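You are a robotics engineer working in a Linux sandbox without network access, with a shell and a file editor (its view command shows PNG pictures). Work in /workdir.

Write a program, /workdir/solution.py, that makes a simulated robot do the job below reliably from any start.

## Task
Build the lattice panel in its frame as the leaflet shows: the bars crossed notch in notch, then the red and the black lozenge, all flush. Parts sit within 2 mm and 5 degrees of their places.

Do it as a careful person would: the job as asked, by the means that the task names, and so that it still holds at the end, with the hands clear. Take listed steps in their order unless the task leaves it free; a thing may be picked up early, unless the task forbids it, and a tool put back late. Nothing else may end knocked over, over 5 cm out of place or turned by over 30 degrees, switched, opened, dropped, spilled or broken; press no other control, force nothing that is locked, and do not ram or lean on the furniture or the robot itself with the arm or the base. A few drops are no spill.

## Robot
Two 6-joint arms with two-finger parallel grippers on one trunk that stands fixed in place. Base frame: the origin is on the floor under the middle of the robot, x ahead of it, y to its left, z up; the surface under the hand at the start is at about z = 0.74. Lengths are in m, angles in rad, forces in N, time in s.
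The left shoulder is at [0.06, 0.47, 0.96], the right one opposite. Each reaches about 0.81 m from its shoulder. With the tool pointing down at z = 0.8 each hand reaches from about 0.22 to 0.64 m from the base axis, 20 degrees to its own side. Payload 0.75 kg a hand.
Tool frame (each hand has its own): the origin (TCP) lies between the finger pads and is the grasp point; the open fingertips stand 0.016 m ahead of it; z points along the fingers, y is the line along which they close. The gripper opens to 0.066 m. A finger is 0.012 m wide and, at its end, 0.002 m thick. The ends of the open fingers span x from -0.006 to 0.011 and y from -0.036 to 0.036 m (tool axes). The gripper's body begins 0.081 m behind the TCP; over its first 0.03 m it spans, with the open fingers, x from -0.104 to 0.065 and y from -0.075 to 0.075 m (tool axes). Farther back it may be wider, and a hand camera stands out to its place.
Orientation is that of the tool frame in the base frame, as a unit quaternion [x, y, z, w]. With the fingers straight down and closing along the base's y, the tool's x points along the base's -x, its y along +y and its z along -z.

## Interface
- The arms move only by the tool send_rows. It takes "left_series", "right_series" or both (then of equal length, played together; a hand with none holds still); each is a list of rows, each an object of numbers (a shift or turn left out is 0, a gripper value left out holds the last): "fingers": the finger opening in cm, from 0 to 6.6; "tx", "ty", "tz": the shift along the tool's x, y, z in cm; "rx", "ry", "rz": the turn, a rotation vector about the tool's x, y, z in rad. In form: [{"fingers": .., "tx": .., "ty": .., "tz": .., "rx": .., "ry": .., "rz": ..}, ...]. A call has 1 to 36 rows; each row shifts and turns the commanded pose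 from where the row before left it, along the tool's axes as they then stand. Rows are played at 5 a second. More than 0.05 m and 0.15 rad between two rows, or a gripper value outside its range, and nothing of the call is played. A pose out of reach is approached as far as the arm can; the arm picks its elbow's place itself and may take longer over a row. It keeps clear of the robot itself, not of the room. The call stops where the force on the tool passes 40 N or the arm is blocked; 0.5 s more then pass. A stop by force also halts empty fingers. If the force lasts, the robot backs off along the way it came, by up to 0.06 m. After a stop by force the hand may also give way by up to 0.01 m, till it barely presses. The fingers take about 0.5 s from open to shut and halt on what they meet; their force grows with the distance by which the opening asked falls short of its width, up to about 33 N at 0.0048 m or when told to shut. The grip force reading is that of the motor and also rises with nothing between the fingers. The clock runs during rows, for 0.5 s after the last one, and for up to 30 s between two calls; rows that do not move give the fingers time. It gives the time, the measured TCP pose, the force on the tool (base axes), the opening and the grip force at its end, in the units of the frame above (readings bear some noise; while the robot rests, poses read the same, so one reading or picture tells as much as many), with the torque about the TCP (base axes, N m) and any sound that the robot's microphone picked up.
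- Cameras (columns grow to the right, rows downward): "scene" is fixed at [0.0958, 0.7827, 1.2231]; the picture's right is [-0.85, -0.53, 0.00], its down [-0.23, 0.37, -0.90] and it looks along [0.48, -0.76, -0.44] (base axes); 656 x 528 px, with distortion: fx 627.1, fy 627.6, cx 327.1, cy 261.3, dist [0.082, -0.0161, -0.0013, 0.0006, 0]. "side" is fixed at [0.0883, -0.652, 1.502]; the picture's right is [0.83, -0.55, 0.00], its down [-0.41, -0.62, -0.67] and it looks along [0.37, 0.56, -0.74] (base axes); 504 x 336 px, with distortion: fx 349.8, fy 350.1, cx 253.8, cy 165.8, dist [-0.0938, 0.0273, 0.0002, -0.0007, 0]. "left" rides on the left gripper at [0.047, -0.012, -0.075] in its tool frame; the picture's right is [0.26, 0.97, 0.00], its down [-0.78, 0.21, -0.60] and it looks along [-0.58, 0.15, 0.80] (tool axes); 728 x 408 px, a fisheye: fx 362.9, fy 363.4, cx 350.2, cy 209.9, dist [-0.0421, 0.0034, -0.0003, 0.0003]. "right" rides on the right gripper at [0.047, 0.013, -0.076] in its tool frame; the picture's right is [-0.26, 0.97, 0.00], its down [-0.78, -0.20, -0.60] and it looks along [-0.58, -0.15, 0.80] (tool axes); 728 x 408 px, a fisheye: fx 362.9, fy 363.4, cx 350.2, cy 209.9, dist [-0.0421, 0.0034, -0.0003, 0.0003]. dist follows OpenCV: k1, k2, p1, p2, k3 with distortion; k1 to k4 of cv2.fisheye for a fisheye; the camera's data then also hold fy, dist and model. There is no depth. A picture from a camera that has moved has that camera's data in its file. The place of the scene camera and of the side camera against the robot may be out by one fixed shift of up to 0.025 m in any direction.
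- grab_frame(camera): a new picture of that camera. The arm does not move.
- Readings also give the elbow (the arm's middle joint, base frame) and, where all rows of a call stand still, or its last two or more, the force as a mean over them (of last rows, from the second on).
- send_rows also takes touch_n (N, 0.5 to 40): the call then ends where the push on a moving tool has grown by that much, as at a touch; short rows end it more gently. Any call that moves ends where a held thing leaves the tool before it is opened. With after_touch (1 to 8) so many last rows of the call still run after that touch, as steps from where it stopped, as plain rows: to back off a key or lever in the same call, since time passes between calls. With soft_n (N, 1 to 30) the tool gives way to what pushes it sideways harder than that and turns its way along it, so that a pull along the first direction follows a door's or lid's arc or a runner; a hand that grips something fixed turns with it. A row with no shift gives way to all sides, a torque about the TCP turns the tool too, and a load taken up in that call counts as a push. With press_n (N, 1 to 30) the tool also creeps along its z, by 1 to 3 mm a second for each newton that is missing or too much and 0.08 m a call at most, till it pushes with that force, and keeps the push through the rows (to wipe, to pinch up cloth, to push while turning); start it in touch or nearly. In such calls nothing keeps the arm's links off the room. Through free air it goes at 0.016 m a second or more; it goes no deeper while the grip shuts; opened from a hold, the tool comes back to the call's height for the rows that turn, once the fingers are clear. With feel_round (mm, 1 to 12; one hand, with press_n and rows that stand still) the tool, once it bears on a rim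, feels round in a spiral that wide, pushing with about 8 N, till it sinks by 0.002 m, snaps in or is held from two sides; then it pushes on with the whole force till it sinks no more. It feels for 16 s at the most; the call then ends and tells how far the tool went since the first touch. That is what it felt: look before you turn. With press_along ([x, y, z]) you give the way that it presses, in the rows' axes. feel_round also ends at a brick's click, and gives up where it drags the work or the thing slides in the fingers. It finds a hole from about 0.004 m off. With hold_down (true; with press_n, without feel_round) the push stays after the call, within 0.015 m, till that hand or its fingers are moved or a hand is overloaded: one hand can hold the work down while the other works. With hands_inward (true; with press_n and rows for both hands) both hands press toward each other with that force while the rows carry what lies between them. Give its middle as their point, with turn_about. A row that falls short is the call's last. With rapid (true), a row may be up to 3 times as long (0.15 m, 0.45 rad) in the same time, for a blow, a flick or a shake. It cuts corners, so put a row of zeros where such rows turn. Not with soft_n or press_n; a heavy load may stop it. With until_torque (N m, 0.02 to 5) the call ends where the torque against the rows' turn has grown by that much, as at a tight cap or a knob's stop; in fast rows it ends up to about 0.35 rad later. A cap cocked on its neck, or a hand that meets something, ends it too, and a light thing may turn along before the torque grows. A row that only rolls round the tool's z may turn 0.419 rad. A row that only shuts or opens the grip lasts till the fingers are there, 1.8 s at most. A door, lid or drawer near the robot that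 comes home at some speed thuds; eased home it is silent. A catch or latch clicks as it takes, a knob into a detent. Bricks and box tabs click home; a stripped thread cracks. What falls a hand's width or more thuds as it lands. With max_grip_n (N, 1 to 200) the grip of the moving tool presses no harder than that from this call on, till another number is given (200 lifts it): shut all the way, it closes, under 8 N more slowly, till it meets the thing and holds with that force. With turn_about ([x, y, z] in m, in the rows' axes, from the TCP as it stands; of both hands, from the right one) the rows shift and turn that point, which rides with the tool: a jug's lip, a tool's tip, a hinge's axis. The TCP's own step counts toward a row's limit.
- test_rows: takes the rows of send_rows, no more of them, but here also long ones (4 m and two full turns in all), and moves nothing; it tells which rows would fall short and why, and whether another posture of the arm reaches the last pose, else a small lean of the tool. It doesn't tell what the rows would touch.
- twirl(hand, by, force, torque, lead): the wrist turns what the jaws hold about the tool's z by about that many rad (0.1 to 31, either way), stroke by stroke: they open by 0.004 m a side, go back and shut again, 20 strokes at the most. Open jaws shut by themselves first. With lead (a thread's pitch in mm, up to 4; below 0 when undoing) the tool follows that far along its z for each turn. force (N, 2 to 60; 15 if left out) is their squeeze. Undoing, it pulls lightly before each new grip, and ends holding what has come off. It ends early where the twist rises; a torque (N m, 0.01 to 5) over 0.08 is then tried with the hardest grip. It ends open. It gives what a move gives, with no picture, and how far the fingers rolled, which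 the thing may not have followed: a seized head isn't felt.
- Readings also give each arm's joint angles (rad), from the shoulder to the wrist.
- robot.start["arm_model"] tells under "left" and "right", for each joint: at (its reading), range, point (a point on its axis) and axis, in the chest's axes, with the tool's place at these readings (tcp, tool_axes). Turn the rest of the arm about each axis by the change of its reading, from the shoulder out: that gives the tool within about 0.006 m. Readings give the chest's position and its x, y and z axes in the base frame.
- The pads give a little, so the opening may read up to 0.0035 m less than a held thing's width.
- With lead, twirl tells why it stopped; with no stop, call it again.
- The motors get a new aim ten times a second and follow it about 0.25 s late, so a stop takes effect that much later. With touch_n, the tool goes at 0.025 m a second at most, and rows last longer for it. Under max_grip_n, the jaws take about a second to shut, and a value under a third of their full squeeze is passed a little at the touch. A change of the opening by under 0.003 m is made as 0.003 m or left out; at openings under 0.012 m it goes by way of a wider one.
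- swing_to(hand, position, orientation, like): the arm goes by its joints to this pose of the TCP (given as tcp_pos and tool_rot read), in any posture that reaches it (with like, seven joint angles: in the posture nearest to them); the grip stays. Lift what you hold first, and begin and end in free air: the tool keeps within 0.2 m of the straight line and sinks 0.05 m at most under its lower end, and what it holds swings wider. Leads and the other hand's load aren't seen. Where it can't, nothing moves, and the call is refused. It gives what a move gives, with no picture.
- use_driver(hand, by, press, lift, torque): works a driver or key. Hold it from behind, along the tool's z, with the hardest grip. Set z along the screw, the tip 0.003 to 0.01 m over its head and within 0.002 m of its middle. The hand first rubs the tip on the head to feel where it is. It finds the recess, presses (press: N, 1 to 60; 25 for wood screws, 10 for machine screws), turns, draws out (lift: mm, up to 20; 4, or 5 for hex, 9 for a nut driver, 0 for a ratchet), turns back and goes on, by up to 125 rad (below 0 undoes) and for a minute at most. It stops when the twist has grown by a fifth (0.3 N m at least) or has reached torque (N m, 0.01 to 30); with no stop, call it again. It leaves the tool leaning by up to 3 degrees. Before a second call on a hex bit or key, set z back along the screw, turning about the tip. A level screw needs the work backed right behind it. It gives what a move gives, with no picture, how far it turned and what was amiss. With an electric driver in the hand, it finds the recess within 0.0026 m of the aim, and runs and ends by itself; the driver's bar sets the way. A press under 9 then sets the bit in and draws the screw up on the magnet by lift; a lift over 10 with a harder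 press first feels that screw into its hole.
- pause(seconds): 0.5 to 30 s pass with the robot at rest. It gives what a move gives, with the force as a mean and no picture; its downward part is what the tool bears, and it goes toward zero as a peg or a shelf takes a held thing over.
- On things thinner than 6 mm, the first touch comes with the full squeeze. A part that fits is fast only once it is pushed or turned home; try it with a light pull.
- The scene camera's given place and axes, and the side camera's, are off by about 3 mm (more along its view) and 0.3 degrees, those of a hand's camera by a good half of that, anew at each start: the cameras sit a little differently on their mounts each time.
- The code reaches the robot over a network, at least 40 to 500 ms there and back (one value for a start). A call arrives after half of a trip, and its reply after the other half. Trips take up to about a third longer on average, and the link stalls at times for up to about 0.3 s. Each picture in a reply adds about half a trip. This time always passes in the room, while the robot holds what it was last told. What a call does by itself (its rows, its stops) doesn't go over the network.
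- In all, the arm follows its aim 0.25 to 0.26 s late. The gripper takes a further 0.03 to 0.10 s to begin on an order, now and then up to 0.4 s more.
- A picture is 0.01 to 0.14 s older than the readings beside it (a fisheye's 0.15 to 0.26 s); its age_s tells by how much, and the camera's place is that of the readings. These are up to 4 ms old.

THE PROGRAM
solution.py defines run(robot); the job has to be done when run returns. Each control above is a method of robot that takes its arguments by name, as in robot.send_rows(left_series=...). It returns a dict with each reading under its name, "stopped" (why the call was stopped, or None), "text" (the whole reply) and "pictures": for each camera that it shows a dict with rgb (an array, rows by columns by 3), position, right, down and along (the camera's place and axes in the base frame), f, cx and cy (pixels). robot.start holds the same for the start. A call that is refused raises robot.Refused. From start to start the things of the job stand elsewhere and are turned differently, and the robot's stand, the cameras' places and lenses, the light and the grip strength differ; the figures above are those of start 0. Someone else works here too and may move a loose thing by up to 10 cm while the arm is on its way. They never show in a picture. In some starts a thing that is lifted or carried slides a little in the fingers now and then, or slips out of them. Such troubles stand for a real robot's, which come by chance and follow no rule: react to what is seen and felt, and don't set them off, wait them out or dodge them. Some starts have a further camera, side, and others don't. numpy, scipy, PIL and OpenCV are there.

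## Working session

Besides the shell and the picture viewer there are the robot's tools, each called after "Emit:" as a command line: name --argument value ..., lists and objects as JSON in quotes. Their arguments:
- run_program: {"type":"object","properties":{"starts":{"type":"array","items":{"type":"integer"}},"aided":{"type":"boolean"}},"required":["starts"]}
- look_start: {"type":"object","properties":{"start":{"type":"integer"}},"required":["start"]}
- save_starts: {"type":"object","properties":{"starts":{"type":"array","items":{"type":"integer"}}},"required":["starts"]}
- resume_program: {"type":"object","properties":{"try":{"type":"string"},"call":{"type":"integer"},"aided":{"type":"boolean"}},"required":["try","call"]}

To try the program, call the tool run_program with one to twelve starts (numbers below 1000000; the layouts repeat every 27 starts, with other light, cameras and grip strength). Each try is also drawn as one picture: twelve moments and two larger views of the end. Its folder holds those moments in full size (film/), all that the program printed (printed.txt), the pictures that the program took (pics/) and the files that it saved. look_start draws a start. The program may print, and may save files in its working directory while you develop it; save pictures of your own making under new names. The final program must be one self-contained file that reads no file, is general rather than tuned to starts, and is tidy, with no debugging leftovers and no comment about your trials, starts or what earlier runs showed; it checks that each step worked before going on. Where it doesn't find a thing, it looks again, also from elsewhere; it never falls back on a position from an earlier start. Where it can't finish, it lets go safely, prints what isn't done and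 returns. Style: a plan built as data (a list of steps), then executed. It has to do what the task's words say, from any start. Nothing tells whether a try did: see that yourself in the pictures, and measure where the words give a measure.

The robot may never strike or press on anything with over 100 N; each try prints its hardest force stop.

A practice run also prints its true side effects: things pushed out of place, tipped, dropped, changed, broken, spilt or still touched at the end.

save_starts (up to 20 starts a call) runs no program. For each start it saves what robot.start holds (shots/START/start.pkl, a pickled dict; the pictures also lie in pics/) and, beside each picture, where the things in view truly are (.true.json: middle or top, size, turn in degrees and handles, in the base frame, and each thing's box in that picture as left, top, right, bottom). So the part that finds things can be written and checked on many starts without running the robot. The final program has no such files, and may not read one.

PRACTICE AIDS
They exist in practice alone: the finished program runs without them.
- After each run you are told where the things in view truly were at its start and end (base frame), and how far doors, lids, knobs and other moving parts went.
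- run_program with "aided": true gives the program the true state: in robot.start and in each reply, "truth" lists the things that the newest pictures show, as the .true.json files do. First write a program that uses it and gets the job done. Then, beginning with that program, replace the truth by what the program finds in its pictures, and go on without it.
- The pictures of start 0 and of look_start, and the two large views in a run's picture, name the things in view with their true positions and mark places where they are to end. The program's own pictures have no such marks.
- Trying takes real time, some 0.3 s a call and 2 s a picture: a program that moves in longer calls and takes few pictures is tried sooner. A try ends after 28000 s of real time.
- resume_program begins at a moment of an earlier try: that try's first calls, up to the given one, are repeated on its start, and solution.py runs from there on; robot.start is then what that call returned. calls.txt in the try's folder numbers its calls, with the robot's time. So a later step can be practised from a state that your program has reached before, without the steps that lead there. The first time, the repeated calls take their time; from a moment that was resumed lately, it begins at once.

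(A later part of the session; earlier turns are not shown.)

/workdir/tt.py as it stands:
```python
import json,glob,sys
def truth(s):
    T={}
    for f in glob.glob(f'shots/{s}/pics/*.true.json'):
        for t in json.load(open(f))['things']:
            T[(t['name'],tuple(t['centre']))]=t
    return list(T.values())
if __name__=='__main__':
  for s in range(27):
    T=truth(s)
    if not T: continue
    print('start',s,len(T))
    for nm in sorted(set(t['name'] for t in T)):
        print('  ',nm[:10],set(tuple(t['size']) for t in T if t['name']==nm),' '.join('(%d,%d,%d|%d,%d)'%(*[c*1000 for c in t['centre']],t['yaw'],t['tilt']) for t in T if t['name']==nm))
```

View /workdir/v/s19_0.png

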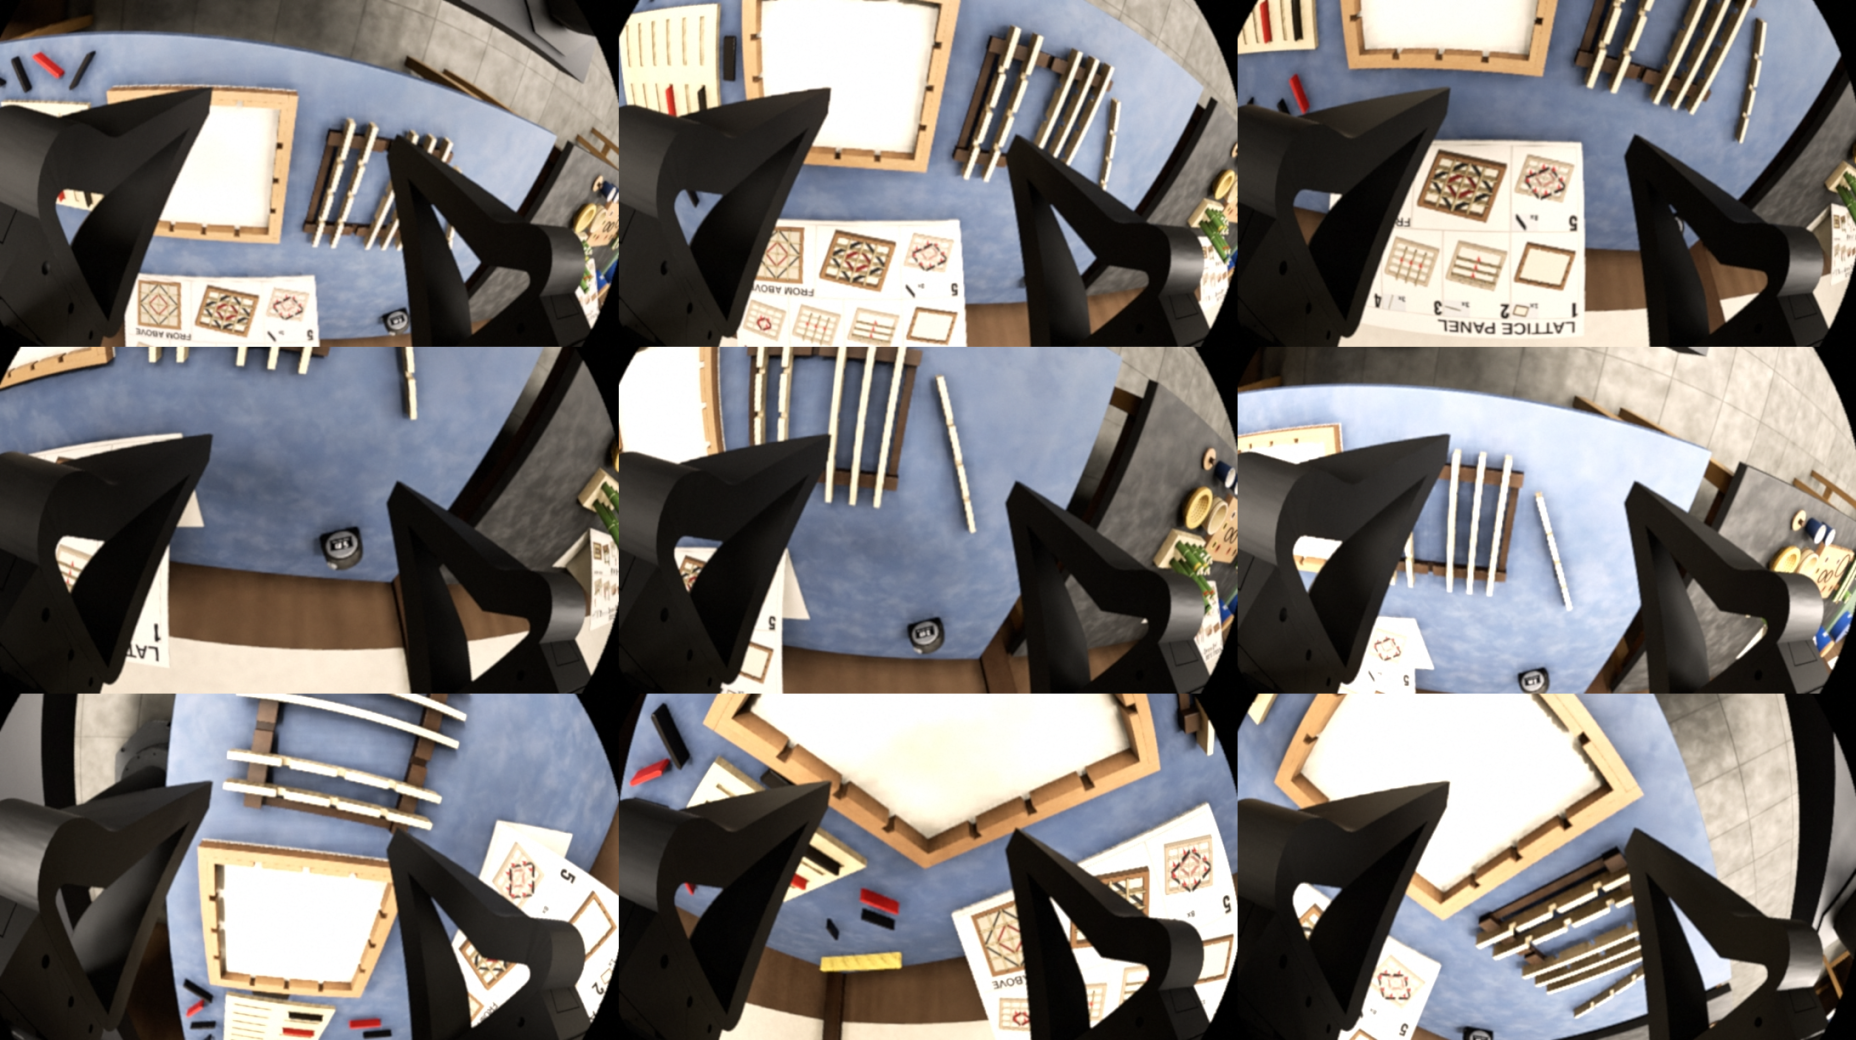

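View /workdir/v/s19_1.png

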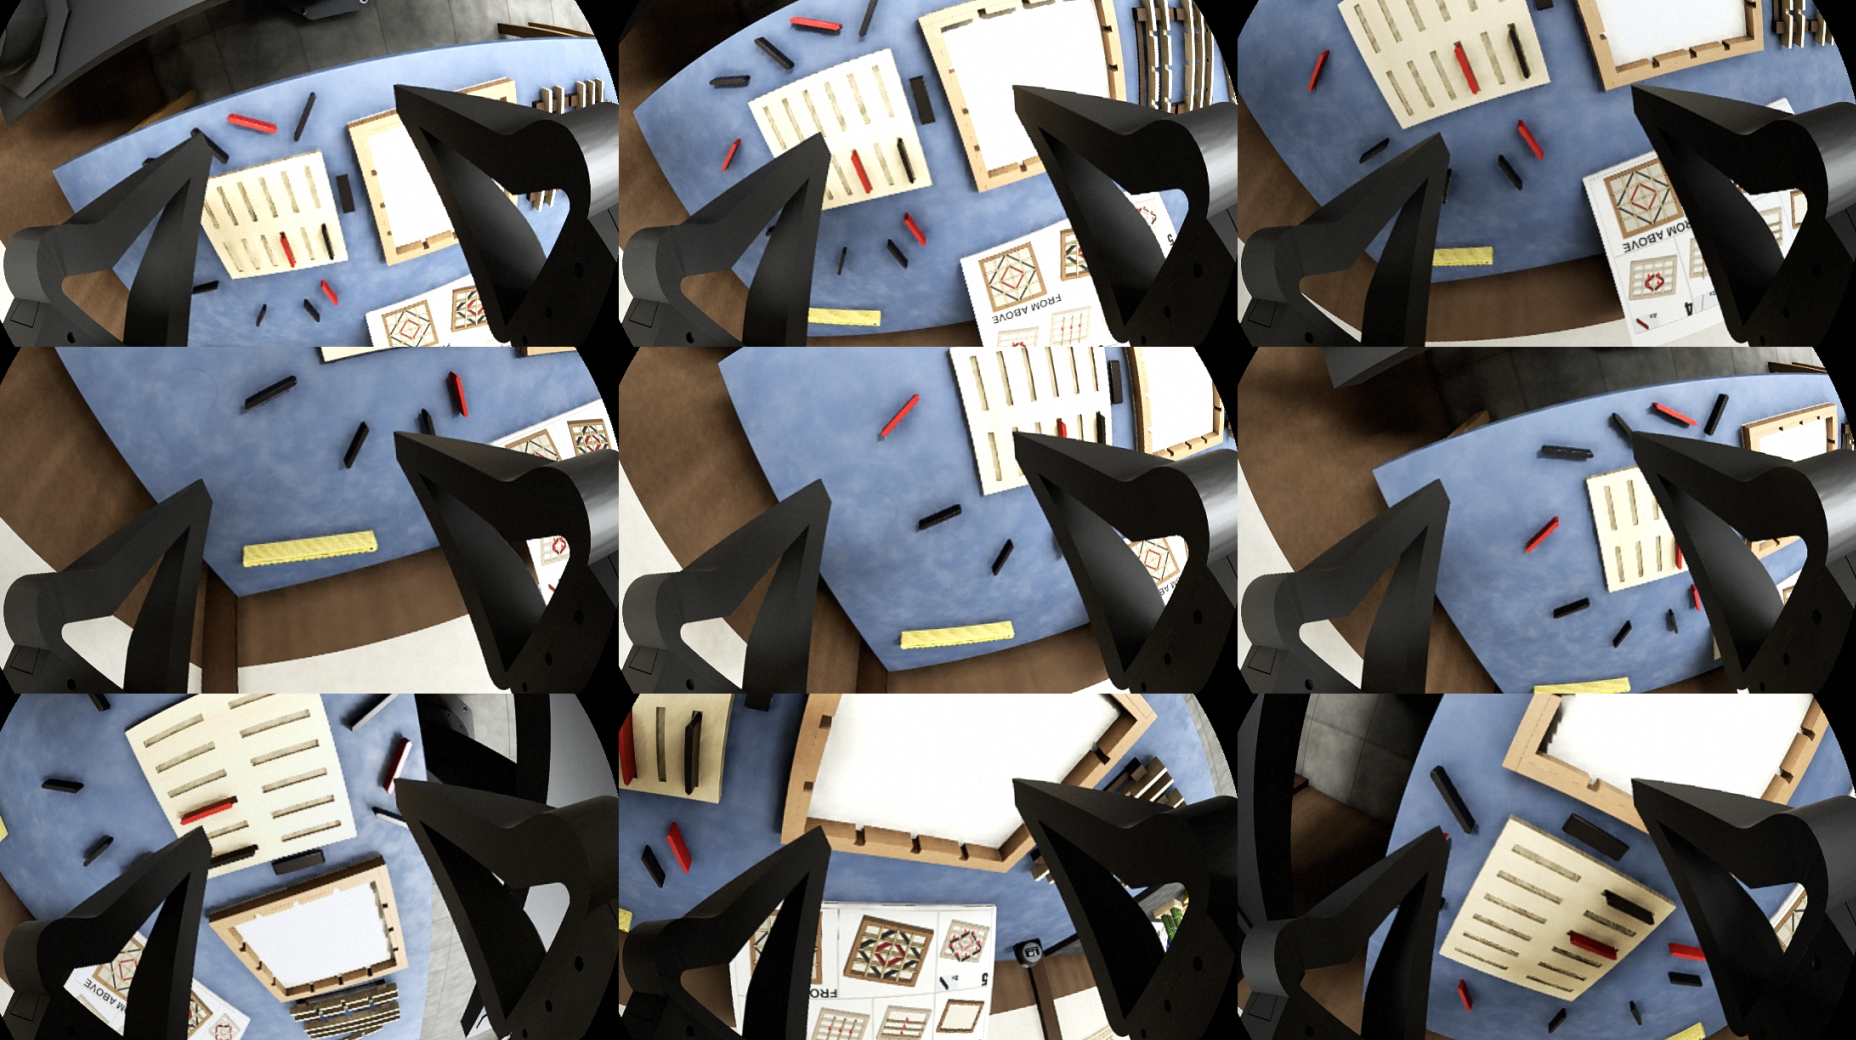

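```bash
cd /workdir; python3 - <<'E'
from tt import *
for s in range(27):
    T=truth(s)
    if not T: continue
    f=[t for t in T if 'frame' in t['name']][0]
    print(s,'F(%d,%d|%d)'%(f['centre'][0]*1e3,f['centre'][1]*1e3,f['yaw']),'B',' '.join('(%d,%d|%d%s)'%(t['centre'][0]*1e3,t['centre'][1]*1e3,t['yaw'],'d' if t['tilt']>90 else '') for t in T if 'bar' in t['name']),'S',' '.join('(%d,%d|%d%s%s)'%(t['centre'][0]*1e3,t['centre'][1]*1e3,t['yaw']%180,'F' if 45<t['tilt']<135 else '','b' if t['centre'][2]>.752 else '') for t in T if 'slat' in t['name']))
E
```

```text
0 F(483,0|-88) B (458,359|-4d) (456,325|-4d) (454,291|-4d) (451,257|-4) (565,425|179) (447,189|-4) S (361,-271|111) (673,-252|68) (562,-283|0b) (562,-385|0b) (368,-424|106) (458,-283|0b) (376,-194|34) (443,-435|145) (624,-163|0)
1 F(601,100|-82) B (547,488|-3d) (546,454|-3d) (544,420|-3d) (542,386|-3) (541,352|-3) (539,318|-3) S (396,161|71) (508,-251|0b) (644,-403|134) (612,-285|0b) (697,-146|63) (493,-362|124) (418,-185|7) (418,-276|77) (401,-67|85)
2 F(526,-38|-87) B (460,315|0d) (460,281|0d) (460,247|0d) (534,437|-39) (460,179|0) (460,145|0) S (313,-513|157) (585,-203|177) (512,-333|0b) (337,-185|26) (408,-265|0b) (294,-417|132) (425,-534|117) (689,-351|144) (626,-281|36)
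3 F(491,94|-89) B (434,455|2d) (435,421|2d) (436,387|2d) (437,353|2) (438,319|2) (439,285|2) S (300,-276|84) (637,-317|178) (512,-183|0b) (707,-211|132) (523,-384|135) (308,-157|109) (573,-64|172) (408,-285|0b) (512,-115|0b)
4 F(475,-10|-90) B (414,379|4d) (416,345|4d) (418,311|4d) (470,465|-16) (423,244|4) (425,210|4) S (369,-179|167) (408,-351|0b) (624,-196|162) (602,-298|44) (414,-474|129) (408,-283|0b) (408,-317|0b) (642,-464|43) (657,-277|79)
5 F(489,153|-94) B (460,534|21d) (473,502|21d) (485,471|21d) (497,439|21) (509,407|21) (521,375|21) S (573,-200|91) (319,-217|31) (338,-301|133) (515,-339|11) (408,-65|0b) (600,-53|140) (311,-41|90) (441,-373|125) (474,-12|2)
7 F(487,7|-90) B (415,366|-10d) (409,332|-10d) (404,299|-10d) (398,265|-10) (392,232|-10) (387,198|-10) S (301,-354|106) (656,-175|91) (512,-283|0b) (512,-385|0b) (473,-485|127) (291,-136|120) (303,-251|25) (377,-455|140) (617,-400|136)
8 F(534,41|-92) B (434,410|4d) (437,376|4d) (439,342|4d) (411,525|172) (336,67|74) (445,240|4) S (655,-272|74) (408,-301|0b) (592,-386|7) (512,-335|0b) (316,-291|129) (408,-233|0b) (457,-474|29) (311,-430|128) (614,-202|27)
9 F(500,140|-80) B (512,543|-13d) (504,510|-13d) (497,477|-13d) (489,444|-13) (482,411|-13) (474,378|-13) S (592,-110|135) (311,-186|122) (512,-133|0b) (675,-209|32) (408,-65|0b) (385,-318|10) (582,-213|66) (454,-329|89) (352,-274|178)
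10 F(465,107|95) B (465,506|18d) (476,474|18d) (486,441|18d) (497,409|18) (508,377|18) (518,344|18) S (468,-64|169) (306,-199|55) (512,-183|0b) (669,-204|37) (408,-115|0b) (408,-183|0b) (352,-63|171) (379,-354|165) (579,-90|157)
12 F(517,66|-90) B (488,417|-4d) (485,383|-4d) (483,350|-4d) (480,316|-4) (478,282|-4) (543,513|175) S (626,-118|178) (366,-365|174) (496,-474|122) (512,-335|0b) (424,-426|55) (738,-313|149) (595,-263|86) (408,-335|0b) (300,-59|76)
14 F(498,-7|-94) B (491,379|9d) (496,346|9d) (502,312|9d) (507,278|9) (512,245|9) (518,211|9) S (408,-249|0b) (417,-171|1) (674,-191|21) (355,-467|125) (520,-482|71) (292,-373|127) (592,-198|67F) (422,-470|136) (660,-277|46)
17 F(518,60|-93) B (460,415|0d) (460,381|0d) (460,347|0d) (460,313|0) (460,279|0) (466,489|-176) S (467,-426|142) (408,-301|0b) (604,-139|126) (608,-250|109) (288,64|74) (314,-216|143) (408,-267|0b) (623,-340|60) (426,-118|170)
19 F(497,47|5) B (495,421|1d) (495,387|1d) (496,353|1d) (532,522|-154) (497,285|1) (498,251|1) S (341,-218|58) (697,-189|13) (562,-233|0b) (472,-441|122) (486,-120|179F) (355,-288|29) (741,-348|146) (360,-376|69) (562,-165|0b)
20 F(472,95|-91) B (509,489|-20d) (498,457|-20d) (486,425|-20d) (475,393|-20) (463,361|-20) (451,329|-20) S (408,-149|0b) (491,-70|170F) (667,-199|76) (286,-297|113) (307,-177|71) (528,-352|153) (308,-17|104) (625,-90|66) (512,-115|0b)
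21 F(503,-1|-97) B (515,402|16d) (525,369|16d) (534,337|16d) (544,304|16) (553,271|16) (563,239|16) S (407,-182|178) (667,-430|142) (545,-485|23) (618,-363|151) (490,-171|9F) (653,-247|75) (327,-315|67) (320,-389|20) (322,-146|77)
22 F(468,164|-90) B (562,527|-3d) (560,493|-3d) (558,459|-3d) (556,425|-3) (554,391|-3) (552,357|-3) S (620,-69|65) (370,-329|20) (294,43|65) (316,-140|164) (421,0|169) (318,-287|2) (629,-322|56) (443,-274|179F) (639,-183|111)
23 F(494,-64|92) B (478,299|-10d) (472,266|-10d) (467,232|-10d) (461,199|-10) (455,165|-10) (528,451|-9) S (408,-299|0b) (408,-401|0b) (568,-230|172) (682,-501|31) (633,-447|12) (300,-330|127) (351,-529|1) (522,-501|157) (705,-395|15)
24 F(538,-30|-90) B (562,337|9d) (568,303|9d) (574,270|9d) (579,236|9) (585,203|9) (590,169|9) S (358,-140|24) (669,-254|12) (606,-516|115) (661,-302|176) (458,-265|0b) (537,-230|3) (375,-362|47) (421,-551|36) (657,-396|141)
25 F(483,106|-92) B (538,491|-28d) (522,461|-28d) (506,430|-28d) (491,400|-28) (475,370|-28) (459,340|-28) S (627,-85|12) (408,-251|0b) (393,-404|7) (512,-285|0b) (408,-115|0b) (393,-72|22) (290,38|103) (597,-346|81) (300,-161|145)
26 F(545,-43|-88) B (614,335|-1d) (614,301|-1d) (613,267|-1d) (649,439|3) (612,199|-1) (611,165|-1) S (518,-553|162) (422,-225|27) (733,-285|69) (410,-436|130) (508,-265|0b) (510,-502|156) (388,-334|77) (508,-435|0b) (781,-397|40)
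```

```bash
cd /workdir; python3 - <<'E'
import pickle,numpy as np
exec(open('dev/k0.py').read())
for s in range(0,27,3):
    d=pickle.load(open(f'shots/{s}/start.pkl','rb'))
    print(s,d['chest position'],d['chest axes'][0],d['left_tcp_pos'],d['right_tcp_pos'],d['left_tool_rot'],list(d['pictures']),d['left_grip_width'])
print([k for k in d])
L=pickle.load(open('runs/007_start19/log.pkl','rb'))
l=[l for l in L if 'pic' in l][2]
print({k:v for k,v in l['pic'].items() if k!='rgb'}); print({k:v for k,v in l['r'].items() if k.startswith('left')})
E
```

```text
0 [-0.0001, 0.0001, 0.96] [1.0, -0.0004, 0.0] [0.3466, 0.0616, 0.9993] [0.3632, -0.2909, 0.991] [0.004, 1.0, 0.007, -0.005] ['scene', 'right', 'left', 'side'] 0.066
3 [-0.0001, 0.0001, 0.96] [1.0, -0.0004, 0.0] [0.3709, 0.1908, 1.002] [0.3214, -0.1451, 1.0009] [0.002, 1.0, 0.005, -0.005] ['scene', 'right', 'left', 'side'] 0.066
6 [-0.0001, -0.0001, 0.9601] [1.0, -0.0004, 0.0] [0.3478, 0.0572, 1.0051] [0.3943, -0.3166, 1.0497] [0.003, 1.0, 0.007, -0.005] ['scene', 'right', 'left', 'side'] 0.066
9 [0.0, 0.0001, 0.9599] [1.0, -0.0004, 0.0] [0.3627, 0.2071, 1.0523] [0.3278, -0.1313, 1.0556] [0.002, 1.0, 0.005, -0.005] ['scene', 'right', 'left', 'side'] 0.0661
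12 [0.0001, -0.0001, 0.96] [1.0, -0.0004, 0.0] [0.3383, 0.0986, 0.9985] [0.3787, -0.1728, 0.9766] [0.003, 1.0, 0.007, -0.005] ['scene', 'right', 'left', 'side'] 0.0659
15 [-0.0, 0.0001, 0.9603] [1.0, -0.0004, 0.0] [0.3305, 0.1243, 1.0111] [0.3161, -0.1573, 1.0465] [0.003, 1.0, 0.007, -0.004] ['scene', 'right', 'left', 'side'] 0.0661
18 [0.0002, -0.0, 0.96] [1.0, -0.0004, 0.0] [0.3198, 0.1501, 1.0079] [0.3725, -0.1874, 1.0095] [0.003, 1.0, 0.005, -0.003] ['scene', 'right', 'left', 'side'] 0.0659
21 [-0.0001, 0.0002, 0.9599] [1.0, -0.0004, 0.0] [0.3483, 0.0493, 0.9748] [0.3534, -0.2229, 1.0674] [0.003, 1.0, 0.007, -0.005] ['scene', 'right', 'left', 'side'] 0.0661
24 [-0.0002, 0.0, 0.96] [1.0, -0.0004, 0.0] [0.3432, 0.0793, 0.9854] [0.4627, -0.3585, 1.0176] [0.002, 1.0, 0.006, -0.004] ['scene', 'right', 'left', 'side'] 0.0661
['stopped', 'text', 'clock', 'left_tcp_pos', 'left_tool_rot', 'left_wrist_force', 'left_torque', 'left_grip_width', 'left_grip_force', 'left_joint angles', 'left_elbow', 'right_tcp_pos', 'right_tool_rot', 'right_wrist_force', 'right_torque', 'right_grip_width', 'right_grip_force', 'right_joint angles', 'right_elbow', 'chest position', 'chest axes', 'pictures', 'arm_model']
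{'position': array([0.4411, 0.1272, 1.1095]), 'right': array([-0.2584,  0.9656, -0.0294]), 'down': array([0.6706, 0.2012, 0.7139]), 'along': array([ 0.6954,  0.1649, -0.6995]), 'f': 362.9, 'cx': 350.2, 'cy': 209.9, 'fy': 363.4, 'dist': array([-0.0421,  0.0034, -0.0003,  0.0003]), 'model': 'fisheye', 'age_s': 0.175}
{'left_tcp_pos': [0.4996, 0.1413, 1.0417], 'left_tool_rot': [-0.002, 0.997, 0.006, 0.078], 'left_wrist_force': [-6.5, 4.8, -1.5], 'left_torque': [-0.05, -0.01, 0.0], 'left_grip_width': 0.0659, 'left_grip_force': 0.1, 'left_joint angles': [0.682, 0.702, 0.0, 0.569, -0.11, 1.756, 0.658], 'left_elbow': [0.2461, 0.3191, 1.1509], "left joints allow a turn about the tool's z of": [3.665, -2.269]}
```

Emit:
save_starts --starts '[33,65,94,123,151,180]'

```text
shots/33: start.pkl, 
shots/65: start.pkl, 
shots/94: start.pkl, 
shots/123: start.pkl, 
shots/151: start.pkl, 
shots/180: start.pkl, 
```

```bash
cd /workdir; python3 - <<'E'
import pickle,numpy as np,cv2
from tt import *
ims=[]
for s in (33,65,94,123,151,180):
    d=pickle.load(open(f'shots/{s}/start.pkl','rb'))
    print(s,s%27,d['chest position'],d['left_tcp_pos'],list(d['pictures']),d['pictures']['left']['f'],d['pictures']['left']['cx'],len(truth(s)),[t['centre'] for t in truth(s) if 'frame' in t['name']])
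    ims.append(d['pictures']['scene']['rgb'])
cv2.imwrite('v/a.png',cv2.resize(np.vstack([np.hstack(ims[:3]),np.hstack(ims[3:])]),None,fx=.8,fy=.8,interpolation=cv2.INTER_AREA)[...,::-1])
E
```

```text
33 6 [-0.0001, -0.0, 0.9602] [0.2879, 0.0155, 1.076] ['scene', 'right', 'left', 'side'] 362.9 350.2 0 []
65 11 [0.0002, 0.0001, 0.9601] [0.3945, 0.1347, 0.9534] ['scene', 'right', 'left', 'side'] 362.9 350.2 0 []
94 13 [-0.0, -0.0002, 0.9599] [0.3515, 0.0156, 0.991] ['scene', 'right', 'left', 'side'] 362.9 350.2 0 []
123 15 [-0.0001, -0.0002, 0.9599] [0.2806, 0.0688, 1.069] ['scene', 'right', 'left', 'side'] 362.9 350.2 0 []
151 16 [-0.0002, 0.0001, 0.9599] [0.2862, 0.0343, 1.0551] ['scene', 'right', 'left', 'side'] 362.9 350.2 0 []
180 18 [0.0, 0.0001, 0.9602] [0.3342, 0.1135, 1.0241] ['scene', 'right', 'left', 'side'] 362.9 350.2 0 []
```

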